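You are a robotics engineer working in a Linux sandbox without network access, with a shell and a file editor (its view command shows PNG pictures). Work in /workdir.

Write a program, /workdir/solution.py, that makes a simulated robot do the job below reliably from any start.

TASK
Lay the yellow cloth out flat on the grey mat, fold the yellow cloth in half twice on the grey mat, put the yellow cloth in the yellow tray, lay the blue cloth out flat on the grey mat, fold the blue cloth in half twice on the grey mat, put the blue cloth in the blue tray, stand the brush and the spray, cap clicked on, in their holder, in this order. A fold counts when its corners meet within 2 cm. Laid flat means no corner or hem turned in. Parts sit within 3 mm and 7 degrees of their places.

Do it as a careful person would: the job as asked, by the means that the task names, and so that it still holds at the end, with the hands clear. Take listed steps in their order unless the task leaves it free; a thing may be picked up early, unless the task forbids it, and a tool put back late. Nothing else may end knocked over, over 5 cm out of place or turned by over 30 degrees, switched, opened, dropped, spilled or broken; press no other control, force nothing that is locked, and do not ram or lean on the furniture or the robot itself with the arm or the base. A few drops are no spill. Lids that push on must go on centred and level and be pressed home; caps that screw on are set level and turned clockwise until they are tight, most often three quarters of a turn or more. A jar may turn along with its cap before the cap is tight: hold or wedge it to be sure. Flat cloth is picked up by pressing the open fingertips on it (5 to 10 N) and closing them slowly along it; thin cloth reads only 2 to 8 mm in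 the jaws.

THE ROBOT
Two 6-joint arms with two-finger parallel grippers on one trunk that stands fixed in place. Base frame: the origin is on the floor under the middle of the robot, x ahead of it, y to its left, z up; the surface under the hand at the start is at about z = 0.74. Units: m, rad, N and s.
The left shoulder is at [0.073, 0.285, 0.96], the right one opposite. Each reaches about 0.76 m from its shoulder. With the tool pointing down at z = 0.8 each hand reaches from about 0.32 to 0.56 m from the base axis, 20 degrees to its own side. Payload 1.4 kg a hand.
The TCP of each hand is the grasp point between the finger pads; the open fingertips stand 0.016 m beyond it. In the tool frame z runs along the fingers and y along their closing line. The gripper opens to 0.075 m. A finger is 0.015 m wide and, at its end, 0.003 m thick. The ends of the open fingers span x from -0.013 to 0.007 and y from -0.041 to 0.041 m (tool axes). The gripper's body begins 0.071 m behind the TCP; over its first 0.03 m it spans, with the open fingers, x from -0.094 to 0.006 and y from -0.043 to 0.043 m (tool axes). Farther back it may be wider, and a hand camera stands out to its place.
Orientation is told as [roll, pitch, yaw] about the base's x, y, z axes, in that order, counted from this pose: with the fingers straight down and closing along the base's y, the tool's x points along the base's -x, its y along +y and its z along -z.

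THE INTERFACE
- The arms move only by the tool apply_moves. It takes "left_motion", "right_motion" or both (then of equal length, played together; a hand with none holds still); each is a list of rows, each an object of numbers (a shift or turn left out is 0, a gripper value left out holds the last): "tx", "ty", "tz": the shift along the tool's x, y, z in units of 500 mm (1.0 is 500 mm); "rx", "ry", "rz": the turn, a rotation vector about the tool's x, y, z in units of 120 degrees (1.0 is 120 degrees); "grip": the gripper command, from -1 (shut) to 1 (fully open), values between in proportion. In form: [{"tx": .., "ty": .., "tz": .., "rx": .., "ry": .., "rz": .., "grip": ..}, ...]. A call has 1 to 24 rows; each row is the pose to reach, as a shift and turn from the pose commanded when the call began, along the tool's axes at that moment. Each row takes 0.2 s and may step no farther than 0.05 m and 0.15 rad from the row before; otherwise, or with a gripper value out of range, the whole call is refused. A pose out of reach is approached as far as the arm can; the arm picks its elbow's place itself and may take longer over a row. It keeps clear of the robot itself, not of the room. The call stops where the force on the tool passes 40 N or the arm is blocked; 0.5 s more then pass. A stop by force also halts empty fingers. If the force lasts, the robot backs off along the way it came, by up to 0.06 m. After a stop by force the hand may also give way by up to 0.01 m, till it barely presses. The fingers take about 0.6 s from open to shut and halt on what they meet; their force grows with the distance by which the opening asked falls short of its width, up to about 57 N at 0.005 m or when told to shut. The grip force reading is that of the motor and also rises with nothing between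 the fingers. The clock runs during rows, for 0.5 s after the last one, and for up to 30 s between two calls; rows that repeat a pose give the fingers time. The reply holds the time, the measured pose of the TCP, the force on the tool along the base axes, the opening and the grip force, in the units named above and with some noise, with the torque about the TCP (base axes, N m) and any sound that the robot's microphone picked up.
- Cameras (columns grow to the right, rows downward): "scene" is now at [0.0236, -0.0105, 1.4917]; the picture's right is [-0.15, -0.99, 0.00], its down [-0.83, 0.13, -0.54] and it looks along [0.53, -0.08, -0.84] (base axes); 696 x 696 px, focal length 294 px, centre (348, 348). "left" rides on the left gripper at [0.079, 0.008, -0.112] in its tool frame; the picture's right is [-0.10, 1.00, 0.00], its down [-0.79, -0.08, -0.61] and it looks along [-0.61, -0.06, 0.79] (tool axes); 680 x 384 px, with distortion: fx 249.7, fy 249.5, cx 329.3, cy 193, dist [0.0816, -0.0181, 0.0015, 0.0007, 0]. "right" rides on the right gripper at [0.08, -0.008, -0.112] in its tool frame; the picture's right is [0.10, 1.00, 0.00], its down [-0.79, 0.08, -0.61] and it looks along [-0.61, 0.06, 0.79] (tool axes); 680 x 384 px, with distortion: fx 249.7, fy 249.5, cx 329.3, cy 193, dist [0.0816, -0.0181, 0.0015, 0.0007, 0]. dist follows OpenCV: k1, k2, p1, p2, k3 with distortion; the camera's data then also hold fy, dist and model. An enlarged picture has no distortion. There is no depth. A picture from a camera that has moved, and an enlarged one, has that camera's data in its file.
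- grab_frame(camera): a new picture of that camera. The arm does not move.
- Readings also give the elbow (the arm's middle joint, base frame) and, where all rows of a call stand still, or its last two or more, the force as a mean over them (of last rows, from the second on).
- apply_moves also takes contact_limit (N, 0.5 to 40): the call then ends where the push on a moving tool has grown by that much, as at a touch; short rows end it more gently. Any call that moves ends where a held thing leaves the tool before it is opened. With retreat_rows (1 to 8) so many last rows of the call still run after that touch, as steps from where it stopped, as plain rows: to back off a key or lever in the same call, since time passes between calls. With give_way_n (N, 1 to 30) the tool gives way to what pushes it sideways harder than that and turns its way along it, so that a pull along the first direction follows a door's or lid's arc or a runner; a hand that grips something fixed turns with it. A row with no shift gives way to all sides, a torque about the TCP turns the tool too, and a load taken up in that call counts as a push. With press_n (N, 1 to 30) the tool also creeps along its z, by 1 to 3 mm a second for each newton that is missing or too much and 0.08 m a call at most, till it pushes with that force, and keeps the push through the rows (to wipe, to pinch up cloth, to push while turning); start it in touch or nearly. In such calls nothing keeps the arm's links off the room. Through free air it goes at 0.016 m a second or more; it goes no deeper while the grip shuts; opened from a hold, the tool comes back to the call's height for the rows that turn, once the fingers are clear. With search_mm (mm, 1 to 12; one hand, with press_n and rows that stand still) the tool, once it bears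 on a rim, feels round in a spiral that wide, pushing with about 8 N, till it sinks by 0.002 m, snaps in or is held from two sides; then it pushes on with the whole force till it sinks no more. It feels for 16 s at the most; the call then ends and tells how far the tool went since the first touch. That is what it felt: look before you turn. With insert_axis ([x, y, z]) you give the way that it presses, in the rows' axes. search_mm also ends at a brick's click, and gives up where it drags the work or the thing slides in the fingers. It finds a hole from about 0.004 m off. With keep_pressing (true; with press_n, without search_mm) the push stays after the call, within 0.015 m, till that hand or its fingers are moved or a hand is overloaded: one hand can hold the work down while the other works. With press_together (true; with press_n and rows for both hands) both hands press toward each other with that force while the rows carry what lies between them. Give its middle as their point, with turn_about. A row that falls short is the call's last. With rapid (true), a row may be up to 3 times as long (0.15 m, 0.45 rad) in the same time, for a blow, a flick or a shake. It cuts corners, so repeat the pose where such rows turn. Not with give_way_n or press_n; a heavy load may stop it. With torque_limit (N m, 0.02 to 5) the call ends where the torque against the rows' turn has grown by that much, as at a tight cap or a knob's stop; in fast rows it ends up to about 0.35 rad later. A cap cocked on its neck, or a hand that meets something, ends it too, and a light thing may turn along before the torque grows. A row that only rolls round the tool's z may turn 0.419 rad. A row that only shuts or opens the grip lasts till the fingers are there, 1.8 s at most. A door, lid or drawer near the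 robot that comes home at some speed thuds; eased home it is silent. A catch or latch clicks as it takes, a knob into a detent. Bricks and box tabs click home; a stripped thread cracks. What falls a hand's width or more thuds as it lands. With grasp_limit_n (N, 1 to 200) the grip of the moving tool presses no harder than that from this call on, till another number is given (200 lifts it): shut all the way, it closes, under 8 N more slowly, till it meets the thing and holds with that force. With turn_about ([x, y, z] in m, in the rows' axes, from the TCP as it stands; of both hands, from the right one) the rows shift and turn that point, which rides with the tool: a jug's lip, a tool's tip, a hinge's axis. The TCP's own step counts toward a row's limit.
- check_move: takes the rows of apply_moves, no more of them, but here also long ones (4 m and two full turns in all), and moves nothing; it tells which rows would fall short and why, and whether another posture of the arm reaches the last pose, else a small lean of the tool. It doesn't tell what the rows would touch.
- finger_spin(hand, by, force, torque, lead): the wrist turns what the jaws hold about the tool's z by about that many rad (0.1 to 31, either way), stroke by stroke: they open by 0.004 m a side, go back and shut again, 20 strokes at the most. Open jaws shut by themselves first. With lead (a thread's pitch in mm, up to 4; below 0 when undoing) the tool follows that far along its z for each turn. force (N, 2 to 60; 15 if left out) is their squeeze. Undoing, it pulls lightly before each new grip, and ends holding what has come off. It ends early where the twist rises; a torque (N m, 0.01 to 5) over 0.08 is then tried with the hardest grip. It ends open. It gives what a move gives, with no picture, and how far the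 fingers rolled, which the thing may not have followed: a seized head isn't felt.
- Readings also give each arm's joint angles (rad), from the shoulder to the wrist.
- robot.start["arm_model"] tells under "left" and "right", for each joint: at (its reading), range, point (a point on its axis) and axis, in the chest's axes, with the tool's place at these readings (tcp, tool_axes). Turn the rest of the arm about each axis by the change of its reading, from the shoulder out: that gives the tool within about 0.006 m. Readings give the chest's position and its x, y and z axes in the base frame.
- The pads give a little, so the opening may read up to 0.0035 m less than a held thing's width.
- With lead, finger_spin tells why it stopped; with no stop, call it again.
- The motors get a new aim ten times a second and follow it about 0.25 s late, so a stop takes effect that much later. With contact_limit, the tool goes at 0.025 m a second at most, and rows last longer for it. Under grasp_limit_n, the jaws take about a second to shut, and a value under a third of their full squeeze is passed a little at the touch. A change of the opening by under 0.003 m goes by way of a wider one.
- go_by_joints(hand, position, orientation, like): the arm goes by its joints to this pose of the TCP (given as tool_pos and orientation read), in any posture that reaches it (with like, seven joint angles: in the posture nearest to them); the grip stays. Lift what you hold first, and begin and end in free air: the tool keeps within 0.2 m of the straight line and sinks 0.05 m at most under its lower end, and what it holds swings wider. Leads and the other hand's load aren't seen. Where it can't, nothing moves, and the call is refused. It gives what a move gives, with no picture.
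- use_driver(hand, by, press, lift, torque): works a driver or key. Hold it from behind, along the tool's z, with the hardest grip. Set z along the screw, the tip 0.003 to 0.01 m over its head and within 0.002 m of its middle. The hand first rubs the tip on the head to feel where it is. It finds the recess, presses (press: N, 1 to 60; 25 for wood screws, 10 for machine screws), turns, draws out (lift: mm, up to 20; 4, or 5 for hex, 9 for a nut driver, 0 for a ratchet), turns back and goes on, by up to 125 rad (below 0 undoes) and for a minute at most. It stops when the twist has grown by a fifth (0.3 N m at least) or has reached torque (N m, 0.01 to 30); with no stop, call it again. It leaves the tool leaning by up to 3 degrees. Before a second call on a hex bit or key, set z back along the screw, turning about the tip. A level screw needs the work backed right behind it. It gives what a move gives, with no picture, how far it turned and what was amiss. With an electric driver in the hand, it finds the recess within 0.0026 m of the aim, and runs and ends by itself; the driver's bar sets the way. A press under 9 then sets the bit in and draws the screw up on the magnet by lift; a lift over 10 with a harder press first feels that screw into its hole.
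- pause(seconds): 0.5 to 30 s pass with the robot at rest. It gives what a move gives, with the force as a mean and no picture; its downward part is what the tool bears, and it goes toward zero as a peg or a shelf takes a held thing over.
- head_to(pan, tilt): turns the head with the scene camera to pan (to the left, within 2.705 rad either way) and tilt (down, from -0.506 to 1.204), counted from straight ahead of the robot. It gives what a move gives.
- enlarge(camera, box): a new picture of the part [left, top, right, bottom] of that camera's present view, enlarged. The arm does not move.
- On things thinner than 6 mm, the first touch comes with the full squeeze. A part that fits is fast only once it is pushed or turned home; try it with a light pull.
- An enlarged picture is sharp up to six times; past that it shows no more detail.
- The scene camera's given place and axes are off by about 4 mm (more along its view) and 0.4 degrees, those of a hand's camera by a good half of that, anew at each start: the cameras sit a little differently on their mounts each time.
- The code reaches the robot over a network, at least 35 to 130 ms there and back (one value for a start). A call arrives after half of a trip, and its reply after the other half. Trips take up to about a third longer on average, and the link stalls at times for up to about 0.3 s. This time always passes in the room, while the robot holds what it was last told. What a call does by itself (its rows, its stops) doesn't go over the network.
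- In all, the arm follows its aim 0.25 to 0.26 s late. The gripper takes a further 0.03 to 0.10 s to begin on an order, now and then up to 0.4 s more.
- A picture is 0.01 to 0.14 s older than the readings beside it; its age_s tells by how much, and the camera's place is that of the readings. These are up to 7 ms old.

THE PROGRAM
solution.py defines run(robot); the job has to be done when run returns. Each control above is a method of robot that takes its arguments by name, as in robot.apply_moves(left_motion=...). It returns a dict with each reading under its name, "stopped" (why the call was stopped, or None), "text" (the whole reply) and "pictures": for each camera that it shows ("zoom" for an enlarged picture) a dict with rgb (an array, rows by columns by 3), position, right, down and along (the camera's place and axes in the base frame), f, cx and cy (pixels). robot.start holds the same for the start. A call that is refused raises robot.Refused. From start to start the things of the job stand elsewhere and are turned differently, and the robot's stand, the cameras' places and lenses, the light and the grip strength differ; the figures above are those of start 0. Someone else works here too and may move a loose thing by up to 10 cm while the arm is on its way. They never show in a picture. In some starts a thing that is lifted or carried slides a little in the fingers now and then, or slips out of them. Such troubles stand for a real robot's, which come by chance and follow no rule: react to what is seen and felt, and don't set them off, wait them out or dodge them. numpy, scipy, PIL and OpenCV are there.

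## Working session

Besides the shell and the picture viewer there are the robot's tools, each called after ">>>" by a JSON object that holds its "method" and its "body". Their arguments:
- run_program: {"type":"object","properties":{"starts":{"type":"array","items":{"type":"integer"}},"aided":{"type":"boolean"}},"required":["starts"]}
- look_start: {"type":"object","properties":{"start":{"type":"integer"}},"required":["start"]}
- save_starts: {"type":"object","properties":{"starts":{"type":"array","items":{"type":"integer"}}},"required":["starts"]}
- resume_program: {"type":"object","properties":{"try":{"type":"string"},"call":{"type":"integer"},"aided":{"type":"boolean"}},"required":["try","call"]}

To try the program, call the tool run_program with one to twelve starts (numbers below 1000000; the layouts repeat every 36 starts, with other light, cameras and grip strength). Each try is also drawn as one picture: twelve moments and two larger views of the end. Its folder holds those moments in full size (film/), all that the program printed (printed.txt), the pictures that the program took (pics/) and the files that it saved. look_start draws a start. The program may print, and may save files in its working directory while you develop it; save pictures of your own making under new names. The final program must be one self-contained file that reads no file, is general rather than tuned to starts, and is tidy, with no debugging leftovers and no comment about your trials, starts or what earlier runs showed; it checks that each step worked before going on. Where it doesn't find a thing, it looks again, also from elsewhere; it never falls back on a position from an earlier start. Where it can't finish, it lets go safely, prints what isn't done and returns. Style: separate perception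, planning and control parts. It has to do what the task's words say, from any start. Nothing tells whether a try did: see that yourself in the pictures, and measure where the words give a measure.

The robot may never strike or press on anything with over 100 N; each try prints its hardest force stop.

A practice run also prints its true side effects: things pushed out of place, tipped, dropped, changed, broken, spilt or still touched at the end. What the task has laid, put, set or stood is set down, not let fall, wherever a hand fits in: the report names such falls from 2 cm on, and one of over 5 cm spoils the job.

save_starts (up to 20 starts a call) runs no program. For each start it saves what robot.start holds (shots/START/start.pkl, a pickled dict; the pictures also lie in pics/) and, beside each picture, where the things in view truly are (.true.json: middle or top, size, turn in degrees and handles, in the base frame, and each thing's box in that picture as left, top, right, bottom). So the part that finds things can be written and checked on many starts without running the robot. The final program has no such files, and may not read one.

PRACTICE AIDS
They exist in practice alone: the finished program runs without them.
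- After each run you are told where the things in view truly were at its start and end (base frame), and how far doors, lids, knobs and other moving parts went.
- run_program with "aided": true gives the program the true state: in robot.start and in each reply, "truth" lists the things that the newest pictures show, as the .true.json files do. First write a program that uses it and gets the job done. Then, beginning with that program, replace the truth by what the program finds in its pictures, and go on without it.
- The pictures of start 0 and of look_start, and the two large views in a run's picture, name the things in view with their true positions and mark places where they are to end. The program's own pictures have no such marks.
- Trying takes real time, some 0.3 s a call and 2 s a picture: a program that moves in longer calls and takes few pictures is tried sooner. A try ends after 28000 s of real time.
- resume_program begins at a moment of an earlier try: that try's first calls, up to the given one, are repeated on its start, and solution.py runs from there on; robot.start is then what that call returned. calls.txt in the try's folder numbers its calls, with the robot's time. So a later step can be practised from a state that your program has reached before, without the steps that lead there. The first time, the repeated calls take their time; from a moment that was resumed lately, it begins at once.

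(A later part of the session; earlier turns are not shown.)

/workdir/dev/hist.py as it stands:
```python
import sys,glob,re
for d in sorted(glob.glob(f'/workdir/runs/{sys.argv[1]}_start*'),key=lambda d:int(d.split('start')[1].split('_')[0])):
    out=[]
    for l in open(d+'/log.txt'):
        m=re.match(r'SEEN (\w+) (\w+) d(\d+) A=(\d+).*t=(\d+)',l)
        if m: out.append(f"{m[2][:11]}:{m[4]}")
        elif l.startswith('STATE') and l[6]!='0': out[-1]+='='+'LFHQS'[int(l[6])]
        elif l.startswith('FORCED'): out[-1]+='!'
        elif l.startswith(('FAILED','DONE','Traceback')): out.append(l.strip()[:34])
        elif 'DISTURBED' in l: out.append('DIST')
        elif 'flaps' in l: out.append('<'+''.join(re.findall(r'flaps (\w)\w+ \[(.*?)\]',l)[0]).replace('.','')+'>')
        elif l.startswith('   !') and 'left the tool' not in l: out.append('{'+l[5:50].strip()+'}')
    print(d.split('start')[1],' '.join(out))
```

```bash
cd /workdir && sed -i "s/LFHQS/LFHUQS/" dev/hist.py && python3 dev/hist.py 084 | cut -c1-1500
```

```text
216 heap:293 drag:553 stretch:536 stretch:594 stretch:569 hang:542 stretch:544 hang:593 stretch:622 corner_wipe:620=F fold1:343=H over:168 fold2:170=U pile_wipe:171=Q stowed:174=S DONE yellow [#258 t=330.4 real=356 heap:180 drag:252 skim:235 skim:324 skim:339 skim:617 corner_wipe:616=F fold1:338=H over:167 fold2:171=U pile_wipe:173=U pile_wipe:174=U skim:293 skim:302 skim:642 corner_wipe:637=F fold1:341=H over:173 fold2:176=U pile_wipe:178=U pile_wipe:178=U skim:531 hang:543 stretch:527 stretch:554 stretch:545 shift:559 hang:593 stretch:601 hang:556 stretch:556 skim:591 stretch:630 corner_wipe:632 turn:466 corner_wipe:462 hang:597 stretch:623 corner_wipe:622 shift:630=F fold1:337=H over:165 fold2:165=U pile_wipe:166=U pile_wipe:167=U skim:244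 skim:576 stretch:565 stretch:571 hang:613 stretch:610 stretch:614 corner_wipe:613=F fold1:333=H over:166 fold2:169=U pile_wipe:172=U pile_wipe:172=U skim:219 drag:338 skim:345 skim:593 stretch:592 corner_wipe:599 corner_wipe:598 turn:504 corner_wipe:502 hang:584 stretch:612 stretch:618 corner_wipe:622=F fold1:327 skim:581 hang:591 stretch:621=F fold1:333 skim:312 skim:316 skim:620 corner_wipe:622=F fold1:328 skim:626=F fold1:335 skim:622=F fold1:334 skim:627=F fold1:327 FAILED time {1829 apply_moves None ['heard: snap']}
217 heap:313 drag:561 stretch:617 shift:625 corner_wipe:622 corner_wipe:624 turn:504 corner_wipe:503 hang:640=F fold1:326=H over:164 fold2:165=U pile_wipe:166=U pile_wipe:167=U skim:320 skim:626 stretch:633 corner_wipe:634 turn:559 corner_wipe:556 hang:625=F fold1:317=H {358 apply_moves stopped in row 3 (left hand):} over:164 fold2:165=Q stowed:171=S DONE yellow [#394 t=535.8 real=591 heap:168 drag:547 stretch:536 hang:648=F fold1:339=H over:168 fold2:169=Q stowed:172=S DONE blue [#504 t=690.2 real=787] {547 apply_moves None ['heard: snap']}
218 heap:266 drag:590 shift:611 stretch:620 {95 apply_moves stopped in row 5 (right hand):} hang:571 stretch:610 stretch:611 stretch:614 corner_wipe:620 corner_wipe:617 turn:518 corner_wipe:515 hang:633 corner_wipe:632=F fold1:323=H over:169 fold2:168=Q stowed:186=S DONE yellow [#294 t=381.8 real=392 heap:172 drag:337 drag:480 stretch:477 shift:494 stretch:485 hang:412 hang:356 skim:290 drag:305 skim:324 skim:390 hang:381 skim:440 stretch:458 hang:506 shift:551 stretch:559 corner_wipe:564 skim:587 stretch:618 corner_wipe:609 turn:495 hang:215 drag:204 skim:267 skim:564 hang:627 turn:502 corner_wipe:507 hang:544 stretch:575 stretch:599 stretch:597 hang:597 stretch:610 stretch:612 shift:616=F fold1:330=H over:170 fold2:170=Q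 stowed:166=S DONE blue [#1036 t=1454.2 real=175 {1188 apply_moves None ['heard: snap']}
220 heap:306 drag:501 hang:610 stretch:630=F fold1:335=H over:157 fold2:161=Q stowed:167=S DONE yellow [#156 t=204.8 real=228 heap:221 drag:590 hang:578 stretch:625 hang:631=F fold1:331=H over:168 fold2:169=U pile_wipe:170=U pile_wipe:170=U skim:528 hang:597 stretch:598 hang:610 skim:637 corner_wipe:629 corner_wipe:625 turn:531 corner_wipe:528 hang:559 stretch:589 hang:586 stretch:599 stretch:603 hang:542 stretch:609 stretch:627 corner_wipe:629 stretch:636=F fold1:333=H over:168 fold2:168=Q stowed:166=S DONE blue [#675 t=923.5 real=1067] {797 apply_moves None ['heard: snap']}
221 heap:290 drag:453 hang:630 corner_wipe:630 turn:561 corner_wipe:561 hang:623=F fold1:330=H over:167 fold2:167=Q stowed:163=S DONE yellow [#207 t=281.9 real=318 heap:182 drag:226 skim:473 stretch:458 hang:621=F fold1:333=H over:168 fold2:169=U pile_wipe:171=U pile_wipe:174=U skim:279 skim:475 hang:586 {427 apply_moves left hand out of reach, appro} stretch:564 stretch:560 hang:563 hang:643 corner_wipe:641=F fold1:338=H over:166 fold2:167=Q stowed:157 drag:233 skim:441 hang:414 hang:619=F fold1:329=H over:154 fold2:157=U pile_wipe:160=Q stowed:124 drag:138 skim:277 skim:500 hang:582 stretch:585 hang:573 stretch:562 hang:603 stretch:631=F fold1:332=H over:160 fold2:172=Q stowed:162=S DONE blue [#952 t=1388.6 real=1782 {1007 apply_moves None ['heard: snap']}
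224 heap:304 {57 apply_moves stopped in row 3 (left hand):} {59 apply_moves left hand out of reach, approa} heap:272 drag:543 shift:565 skim:551 stretch:576 hang:581 stretch:603 stretch:607 corner_wipe:607=F fold1:339 skim:323 skim:355 skim:609 stretch:615 stretch:619 corner_wipe:619 turn:512 corner_wipe:507 hang:567 stretch:631=F fold1:323=H over:169 fold2:170=U pile_wipe:171=U pile_wipe:172=U skim:179 skim:184 skim:379 skim:621=F fold1:332=H over:158 fold2:159=U pile_wipe:158=U pile_wipe:158=U skim:246 skim:398 hang:627=F fold1:333=H over:180 fold2:181=U pile_wipe:183=U pile_wipe:183=U skim:351 skim:575 stretch:577 hang:552 stretch:546 stretch:591 stretch:581 stretch:577 hang:628 corner_wipe:626 corner_wipe:626 turn:488 corner_wipe:485 hang:559 stretch:562 skim:530 hang:602 corner_wipe:604 hang:569 stretch:579 stretch:593 hang:589 stretch:587 hang:564 stretch:620 stretch:623 shift:629=F fold1:330 skim:379 {1305 apply_moves right hand out of reach, app} skim:359 skim:397 hang:383 hang:520 hang:599 stretch:616 stretch:625 corner_wipe:622=F fold1:331=H over:171 fold2:174=U pile_wipe:175=U pile_wipe:176=U {1526 apply_moves right hand out of reach, app} skim:290 skim:609 corner_wipe:606 stretch:619 turn:479 corner_wipe:476 hang:543 stretch:622 corner_wipe:619 hang:577 stretch:630 hang:542 stretch:564 stretch:570 stretch:570 FAILED time {1816 apply_moves None ['heard: snap']}
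226 heap:273 drag:287 drag:551 hang:608 stretch:611 stretch:604 hang:616 stretch:649=F fold1:332=H over:172 fold2:172=Q stowed:169=S DONE yellow [#203 t=279.8 real=296 heap:177 drag:88 drag:80 drag:94 drag:123 hang:296 skim:118 drag:214 skim:284 skim:396 hang:355 skim:375 skim:376 skim:376 skim:385 hang:359 skim:391 hang:364 skim:388 hang:362 skim:388 hang:349 skim:395 hang:355 skim:386 hang:354 skim:394 hang:347 skim:394 hang:353 skim:374 skim:377 skim:378 skim:382 hang:333 skim:388 hang:357 skim:401 hang:352 skim:355 skim:368 skim:383 hang:357 skim:381 hang:347 skim:405 hang:388 hang:332 skim:388 hang:358 skim:378 skim:397 hang:348 skim:380 hang:324 skim:391 hang:340 skim:386 hang:329 skim:379 skim:391 hang:335 skim:387 hang:359 skim:379 FAILED time {1628 apply_moves None ['heard: snap']}
228 heap:306 drag:630 corner_wipe:629 shift:631=F fold1:334=H over:164 fold2:165=Q stowed:174=S DONE yellow [#140 t=179.9 real=186 heap:157 drag:281 skim:339 skim:617=F fold1:339=H {228 apply_moves stopped in row 3 (left hand):} over:165 fold2:172=U pile_wipe:174=U pile_wipe:175=U {278 apply_moves right hand out of reach, appr} skim:435 hang:480 hang:522 stretch:532 stretch:561 stretch:559 hang:515 stretch:537 stretch:543 hang:602 stretch:600 hang:618=F fold1:336=H over:173 fold2:182=U pile_wipe:185=U pile_wipe:185=U {569 apply_moves right hand out of reach, appr} pile_wipe:189 skim:240 skim:507 stretch:576 stretch:614 stretch:627 corner_wipe:623 shift:634=F fold1:324 skim:332 skim:331 skim:557 stretch:567 hang:619 stretch:617 corner_wipe:615=F fold1:346 skim:629=F fold1:337=H over:168 fold2:170=U pile_wipe:170=U pile_wipe:171=U skim:504 hang:494 hang:540 stretch:566 hang:597 stretch:587 {1085 apply_moves stopped in row 7 (right hand} stretch:589 corner_wipe:585 corner_wipe:585 turn:507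 corner_wipe:504 hang:513 hang:576 stretch:569 hang:608 stretch:618 corner_wipe:617=F fold1:322 skim:645=F fold1:339=H over:163 fold2:165=U pile_wipe:167=Q stowed:160=S DONE blue [#1363 t=1883.0 real=235 {1405 apply_moves None ['heard: snap']}
230 heap:269 drag:611 stretch:633 shift:640=F fold1:327=H over:165 fold2:168=Q stowed:165=S DONE yellow [#142 t=185.6 real=199 heap:151 drag:408 hang:626=F fold1:325=H over:165 fold2:165=U pile_wipe:167=Q stowed:163=S DONE blue [#256 t=339.1 real=395] {298 apply_moves None ['heard: snap']}
231 heap:280 drag:455 hang:593 stretch:613 corner_wipe:624 hang:633=F fold1:335=H over:162 fold2:166=Q stowed:173 drag:187 skim:266 skim:278 skim:287 skim:548 stretch:560 stretch:605 stretch:607 hang:611=F fold1:313=H over:155 fold2:163=U pile_wipe:168=Q stowed:182 drag:207 skim:588 stretch:607 stretch:624=F fold1:328=H over:164 fold2:164=Q {536 apply_moves stopped in row 3 (left hand):} stowed:177=S DONE yellow [#546 t=808.1 real=986 heap:177 drag:232 drag:235 skim:569 hang:639=F fold1:333=H over:172 fold2:175=U pile_wipe:176=U pile_wipe:176=U skim:516 skim:536 hang:590 stretch:586 stretch:583 hang:590 stretch:597 hang:543 stretch:606 stretch:596 hang:612 stretch:621=F fold1:326=H over:172 fold2:182=U pile_wipe:183=U pile_wipe:184=U skim:254 skim:284 skim:550 stretch:539 hang:616 corner_wipe:619 stretch:625 turn:552 corner_wipe:552 hang:583 {1190 apply_moves right hand out of reach, app} stretch:577 hang:624 stretch:631 corner_wipe:627=F fold1:334 skim:639 corner_wipe:639=F fold1:337=H over:168 fold2:173=Q stowed:156=S DONE blue [#1365 t=2045.8 real=265 {1444 apply_moves None ['heard: snap']}
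233 heap:324 drag:570 stretch:622 hang:613 stretch:624 corner_wipe:621 hang:642=F fold1:335=H over:158 fold2:164=Q stowed:170=S DONE yellow [#191 t=269.0 real=287 heap:178 drag:204 skim:602 stretch:579 stretch:596 hang:569 stretch:550 hang:648 corner_wipe:647=F fold1:338=H over:171 fold2:175=U pile_wipe:177=U pile_wipe:177=U skim:560 skim:510 hang:584 hang:568 hang:570 stretch:587 stretch:589 hang:603 stretch:600 corner_pull:575 stretch:577 corner_wipe:574 corner_wipe:582 hang:518 stretch:518 hang:516 stretch:519 skim:623 stretch:617 corner_wipe:614 corner_wipe:616 turn:501 corner_wipe:492 hang:590 stretch:590 stretch:609 corner_pull:583 corner_wipe:580 hang:602 stretch:607 drag:273 skim:309 skim:290 skim:383 hang:585 stretch:615 stretch:624 corner_wipe:619 corner_wipe:618 turn:533 corner_wipe:533 hang:600 stretch:590 stretch:591 corner_wipe:588 hang:546 stretch:566 stretch:582 stretch:583 hang:595 stretch:586 stretch:595 hang:604 stretch:601 hang:511 hang:575 stretch:580 corner_wipe:583 hang:595 stretch:596 hang:584 stretch:588 skim:581 stretch:624 stretch:625 corner_wipe:623 corner_wipe:617 turn:486 corner_wipe:478 hang:576 stretch:616 stretch:620 hang:557 stretch:564 hang:519 stretch:560 hang:609 stretch:611 stretch:610 drag:302 FAILED time {1746 apply_moves None ['heard: snap']}
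239 heap:293 drag:572 hang:595 stretch:614 stretch:624 hang:587 stretch:628=F fold1:327=H over:171 fold2:172=U pile_wipe:172=U pile_wipe:171=Q stowed:182=S DONE yellow [#226 t=310.9 real=328 heap:185 drag:350 skim:538 stretch:547 hang:534 stretch:550 stretch:547 hang:515 stretch:511 skim:633 corner_wipe:634 shift:645=F fold1:334 skim:632 corner_wipe:627 turn:512 corner_wipe:514 hang:595 stretch:633=F fold1:330 skim:647=F fold1:331=H over:169 fold2:169=Q stowed:151=S DONE blue [#618 t=894.1 real=1017] {666 apply_moves None ['heard: snap']}
```

```bash
cd /workdir && cat src/80_clothjob.py
```

```text
# ----------------------------------------------------------------------------
# The job: one cloth
# ----------------------------------------------------------------------------

LOOSE, FLAT, HALVED, UNEVEN, QUARTERED, STOWED = range(6)


class ClothJob:
    """Lays one cloth flat, folds it twice and puts it into its tray, looking at it after every action."""

    ACTIONS = 160
    STATES = ("is not laid flat", "is not folded", "is folded only once", "is folded unevenly", "is not in its tray")
    GOOD_HEM, POOR_HEM = 0.4, -0.6
    BLUNT, TIP = 0.009, 0.025  # the most that is missing of a corner that arches, and of one whose tip alone is turned in
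    MOST_TURNS = 3

    def __init__(self, motion, cameras, room, colour, side):
        self.cameras, self.room, self.colour, self.side, self.trays = cameras, room, colour, side, room.trays
        self.hands = ClothHands(motion, cameras, room, colour, self.undisturbed)
        self.overview = self.tray = self.cloth = self.quad = None
        self.empty = None  # a picture of the tray from before the cloth was put into it
        self.state = LOOSE
        self.spine = self.crease = None  # the directions in which the first and the second fold lie
        self.held = np.zeros(2)  # the direction of the edge last held, the longer the less it is worth holding again
        self.layings = []  # the ways in which the cloth has been laid down since it was last spread
        self.tried = Counter()  # remedies since it was last laid down
        self.fresh, self.drawn_corners = True, []
        self.free_hem = None  # the direction of the hem to hang it by, when it has been turned over
        self.turns, self.smoothings = 0, 0  # how often it has been turned over, and hung from lying spread since
        self.unhemmings = 0  # how often a hem has had to be opened
        self.last = "heap"  #DEV

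    def survey(self):
        return self.cameras.scene(self.room.mat.place([[-0.22, -0.2 * self.side], [0.26, 0.45 * self.side]]))

    def find_tray(self):
        self.overview = self.survey()
        if not (self.tray and tray_is_at(self.overview, self.colour, self.tray)):
            self.tray = find_tray(self.overview, self.colour) or self.cameras.glance(lambda view: find_tray(view, self.colour))
            if not self.tray:
                raise Failed(f"the {self.colour} tray was not found")
            self.room.things[self.colour + " tray"] = rim_balls(self.tray)
            self.trays[self.colour], self.empty = self.tray, None
            DBG(' TRAY', self.colour, self.room.mat.offset(self.tray.middle).round(3), np.degrees(self.tray.yaw).round())

    def tray_view(self):
        return self.cameras.scene(self.tray.middle, TRAY_HALF + 0.02)

    def look(self):
        self.find_tray()
        cloth = find_cloth(self.overview, self.colour, self.tray)
        if cloth is None and self.state != QUARTERED:
            cloth = self.cameras.glance(lambda view: find_cloth(view, self.colour, self.tray))
        if cloth:
            cloth = find_cloth(self.cameras.scene(cloth.outline[::10], 0.02, 0.02), self.colour, self.tray) or cloth
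        elif self.empty:
            cloth = find_stowed_cloth(self.empty, self.tray_view(), self.colour)
        self.cloth, self.quad = cloth, cloth and Quad(cloth)
        SEEN(self, self.last)  #DEV

    def undisturbed(self):
        now = self.survey()
        if has_moved(self.overview, now, self.colour): DBG(' DISTURBED'); SAVE('before', self.overview); SAVE('moved', now)  #DEV
        return not has_moved(self.overview, now, self.colour)

    def assess(self):
        """How far the job has got: a step on from before, as far as before, or back at the start."""
        cloth, quad = self.cloth, self.quad
        if self.state == QUARTERED and (cloth is None or is_stowed(cloth, quad, self.spine, self.crease, self.tray)):
            return STOWED
        if cloth is None:
            raise Failed(f"the {self.colour} cloth was not found")
        beyond = overhang(self.room.mat, cloth.outline)
        if self.state >= HALVED and self.crease is not None and has_quarter_size(quad, 0.01) and not lies_in(cloth, self.tray):
            return QUARTERED if is_quartered(cloth, quad, self.spine, self.crease) else UNEVEN
        if self.state >= FLAT and self.spine is not None and is_halved(cloth, quad, self.spine) and beyond < 0.02:
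            return HALVED
        return FLAT if self.is_flat() and beyond < 0.002 else LOOSE

    def corner_key(self, k):
        return tuple(self.quad.corners[k] > self.quad.middle)

    def bad_corners(self):
        """The corners that may be turned in, the worst first. One that stays a little blunt when wiped only arches."""
        gaps, blunt = self.quad.corner_gaps, self.BLUNT * (1 if self.turns < self.MOST_TURNS else 2)
        return [k for k in np.argsort(-gaps) if not self.cloth.tip(self.quad.corners[k])
                and not (gaps[k] < blunt and self.tried[plan_corner_wipe, self.corner_key(k)])]

    def is_flat(self):
        return has_full_size(self.cloth, self.quad) and not self.bad_corners()

    def remedy(self, key, most, planner, action, *arguments):
        """Plan and do something that leaves the cloth lying, at most so many times. Returns whether it was tried."""
        plan = self.tried[planner, key] < most and self.room.plan(planner, self.cloth, self.quad, *arguments)
        if plan:
            self.last = planner.__name__[5:]  #DEV
            self.tried[planner, key] += 1
            action(plan)
        return bool(plan)

    def shift(self):
        return self.remedy(None, 4, plan_shift, self.hands.slide)

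    def stretch(self):
        """Draw a pleat out, as long as that makes the cloth larger."""
        return self.remedy(round(self.cloth.area / 0.002), 1, plan_stretch, self.hands.slide)

    def mend_corner(self, k):
        """Pull a rumpled corner out, or wipe a tip open that is turned up; pull too where there is no way to wipe."""
        key = self.corner_key(k)
        pull, wipe = (key, 1, plan_corner_pull, self.hands.slide, k), (key, 1, plan_corner_wipe, self.hands.wipe, k)
        if self.quad.corner_gaps[k] > self.TIP and self.remedy(*pull) or self.remedy(*wipe):
            return True
        self.tried[plan_corner_wipe, key] += 1
        return self.tried[plan_corner_wipe, key] == 1 and self.remedy(*pull)

    def mend_corners(self, corners):
        return any(map(self.mend_corner, corners))

    def turn_over(self):
        """Lay the cloth on its other face, where a tip that is turned under can be wiped. Returns whether that is due."""
        bad = self.bad_corners()
        if not bad or self.tried["missed"] > 1 or self.smoothings < 2 and self.quad.corner_gaps[bad[0]] > self.TIP:
            return False
        plans = (plan_hang(self.room, self.cloth, hem_grasp(self.quad.hem((bad[0] + k) % 4, self.cloth)), True) for k in (1, 2))
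        _, plan = min(filter(None, plans), key=lambda option: option[0], default=(None, None))
        if plan and self.lay(plan, "turn"):
            self.free_hem, self.turns, self.smoothings = -plan.onward, self.turns + 1, 0
        return bool(plan)

    def lay(self, plan, how, held=(0.0, 0.0)):
        """Whether the hands have hung the cloth and laid it down by this plan."""
        done = self.hands.hang(plan)
        if done:
            self.laid(how, held)
        else:
            self.tried["missed"] += 1
        return done

    def laid(self, how, held=(0.0, 0.0)):
        self.last = how  #DEV
        self.fresh, self.free_hem = False, None
        self.layings.append(how)
        self.held = np.asarray(held)
        self.tried.clear()

    def hang(self, least, hems=None):
        """Hang the cloth by its likeliest hem, rather another than the last times. Returns whether one is good enough."""
        def repeats(hem):
            return max(0.0, norm(self.held) + 2 * self.held @ left_of(unit(hem.ends[0] - hem.ends[1]))) / 3

        best = None
        hems = hems or self.cloth.hems() + [self.quad.hem(k, self.cloth) for k in range(4) if self.cloth.area > LAYERED_AREA]
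        for score, hem in sorted(((hem.score - 0.6 * repeats(hem), hem) for hem in hems), key=lambda pair: -pair[0])[:6]:
            if score < least or self.tried["missed"] > 2 or best and -3 * score > best[0]:
                break
            cost, plan = plan_hang(self.room, self.cloth, hem_grasp(hem)) or (np.inf, None)
            DBG(' hem', hem.ends.round(3).tolist(), round(score, 2), round(cost, 2), plan and (plan.onward[0], plan.ramp))
            if plan and (best is None or cost - 3 * score < best[0]):
                best = cost - 3 * score, plan, hem
        if best:
            _, plan, hem = best
            if not self.lay(plan, "hang", plan.onward * (min(repeats(hem), 1.0) + 1)):
                self.held = 2 * left_of(unit(hem.ends[0] - hem.ends[1]))
        return bool(best)

    def skim(self):
        """Hang the cloth by two places of its top layer, so that the others fall open. Returns whether there was a way to."""
        grasps = skim_grasps(self.cloth, self.held)[:8] if self.tried["missed"] < 2 else []
        plans = ((score, plan_hang(self.room, self.cloth, grasp)) for score, grasp in grasps)
        plans = list(itertools.islice(((plan[0] - 40 * score, plan[1]) for score, plan in plans if plan), 2))
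        if plans:
            _, plan = min(plans, key=lambda option: option[0])
            DBG(' skim', plan.grasp.places.round(3).tolist(), round(plan.grasp.gap, 3), plan.onward[0], plan.ramp, len(grasps))
            self.lay(plan, "skim", plan.onward)
        return bool(plans)

    def drag(self):
        """Draw the cloth onto the mat, first lifting it off a tray that it would tow along. Returns whether there was a way to."""
        things = [balls[0, :2] for name, balls in self.room.things.items() if name in (BRUSH.name, SPRAY.name, CAP.name)]
        trays = [tray for tray in self.trays.values() if contact(self.cloth, tray) is not None]
        plan = (trays and self.room.plan(plan_unhook, self.cloth, trays[0])
                or self.room.plan(plan_opening_drag, self.cloth, things, self.drawn_corners[-2:]))
        if plan:
            (hand, pinch), = plan.pinches.items()
            DBG(' drag', 'unhook' * bool(trays), hand, pinch.place.round(3), plan.way[-1][hand].tip.round(3), len(plan.way))
            self.drawn_corners.append(pinch.place)
            if self.hands.drag(plan, floor=self.cloth.height - 0.001):
                self.laid("drag")
                self.drawn_corners.append(plan.way[-1][hand].tip[:2])
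        return bool(plan)

    def smooth(self):
        """Do the next thing for a cloth that lies spread. Returns whether there is any."""
        self.layings.clear()
        beyond = overhang(self.room.mat, self.cloth.outline)
        astray = beyond > 0.03 or beyond > 0.002 and abs(skew_of(self.quad, self.room.mat)) > 0.3
        return (astray and (self.rehang(self.GOOD_HEM) or self.shift())
                or self.quad.lengths.min() < 0.243 and self.stretch()
                or self.quad.lengths.min() < 0.232 and self.unhem()
                or self.mend_corners(self.bad_corners())
                or beyond >= 0.002 and self.is_flat() and self.shift()
                or self.turn_over()
                or self.rehang(self.POOR_HEM))

    def unhem(self):
        """Let a hem that is turned in fall open; where hanging the cloth does not do it, by its top layer or a corner."""
        self.unhemmings += 1
        return (self.unhemmings % 6 == 3 and self.skim() or self.unhemmings % 6 == 5 and self.drag()
                or self.rehang(self.POOR_HEM))

    def rehang(self, least):
        hung = self.hang(least)
        self.smoothings += hung
        return hung

    def untangle(self):
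        """Do the next thing for a cloth that lies in a heap or in several layers. Returns whether there is any."""
        def run_of(how):
            return len(list(itertools.takewhile(how.__eq__, reversed(self.layings))))

        astray = self.fresh or norm(self.cloth.middle - self.room.mat.middle) > 0.17
        return (self.cloth.area < SPREAD_AREA and astray and self.drag()
                or self.cloth.area > LAYERED_AREA and self.hang(self.POOR_HEM - 0.3 + 0.3 * run_of("hang"))
                or run_of("skim") > 3 and self.drag()
                or self.skim() or run_of("drag") < 2 and self.drag() or self.hang(-np.inf) or self.drag())

    def finish_turn(self):
        """Hang a cloth that has just been turned over by its free hem. Returns whether that is due."""
        if self.free_hem is None or self.cloth.area < LAYERED_AREA:
            return False
        k = self.quad.facing(self.free_hem)
        return (self.mend_corners([j for j in self.bad_corners() if (j - k) % 4 < 2])
                or self.hang(-np.inf, [self.quad.hem(k, self.cloth)]))

    def flatten(self):
        if not (self.finish_turn() or is_spread(self.cloth, self.quad) and self.smooth() or self.untangle()):
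            raise Failed(f"the hands have no way to the {self.colour} cloth")
        self.spine = self.crease = None

    def halve(self):
        plan = self.room.plan(plan_first_fold, self.cloth, self.quad, self.tray)
        if not plan:
            return self.flatten()
        DBG(' fold1', np.degrees(heading(plan.onward)).round(), {h: (p.place.round(3).tolist(), round(float(p.lean), 1)) for h, p in plan.pinches.items()})
        if self.hands.fold(plan):
            self.laid("fold", 3 * plan.onward)
            self.last = "fold1"  #DEV
            self.spine = plan.onward
            self.turns = self.smoothings = self.unhemmings = 0

    def quarter(self):
        plans = self.room.plan(plan_second_fold, np.roll(self.quad.corners, -self.quad.facing(self.spine), 0), self.tray)
        if not plans:
            return self.flatten()
        _, plan, wipe = plans
        DBG(' fold2', np.degrees(heading(plan.onward)).round(), {h: (p.place.round(3).tolist(), round(float(p.lean), 1)) for h, p in plan.pinches.items()}, bool(wipe))
        if self.hands.fold(plan, 0.002):
            self.laid("fold", -3 * plan.onward)
            self.last = "over"  #DEV
            self.crease = -plan.onward
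            self.look()  #DEV
            self.last = "fold2"  #DEV
            if wipe:
                self.wipe_pile(wipe)

    def wipe_pile(self, plan):
        self.hands.wipe(plan, 0.003)

    def even_out(self):
        """Wipe the top layer toward the open corner, where it tends to lag; if that does not do, start over."""
        if not self.remedy(None, 2, plan_pile_wipe, self.wipe_pile, self.quad.corner(-self.spine - self.crease)):
            self.flatten()

    def stow(self):
        inward = self.quad.inward(self.quad.corner(self.spine + self.crease))
        plan = self.room.plan(plan_stow, farthest(self.cloth.outline, -inward), inward, self.tray)
        if not plan:
            return self.flatten()
        self.last = "stowed"  #DEV
        self.empty = self.tray_view()
        SAVE('empty', self.empty)
        if self.hands.drag(plan, 0.1, 0.003):
            self.spine, self.crease = turned(np.array([self.spine, self.crease]), heading(plan.onward) - heading(-inward))

    def do(self):
        for _ in range(self.ACTIONS):
            self.look()
            self.state = self.assess()
            DBG('STATE', self.state)
            if self.state == STOWED:
                return
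            DEV_HOOK(self)  #DEV
            (self.flatten, self.halve, self.quarter, self.even_out, self.stow)[self.state]()
        raise Failed(f"the {self.colour} cloth {self.STATES[self.state]}")
```

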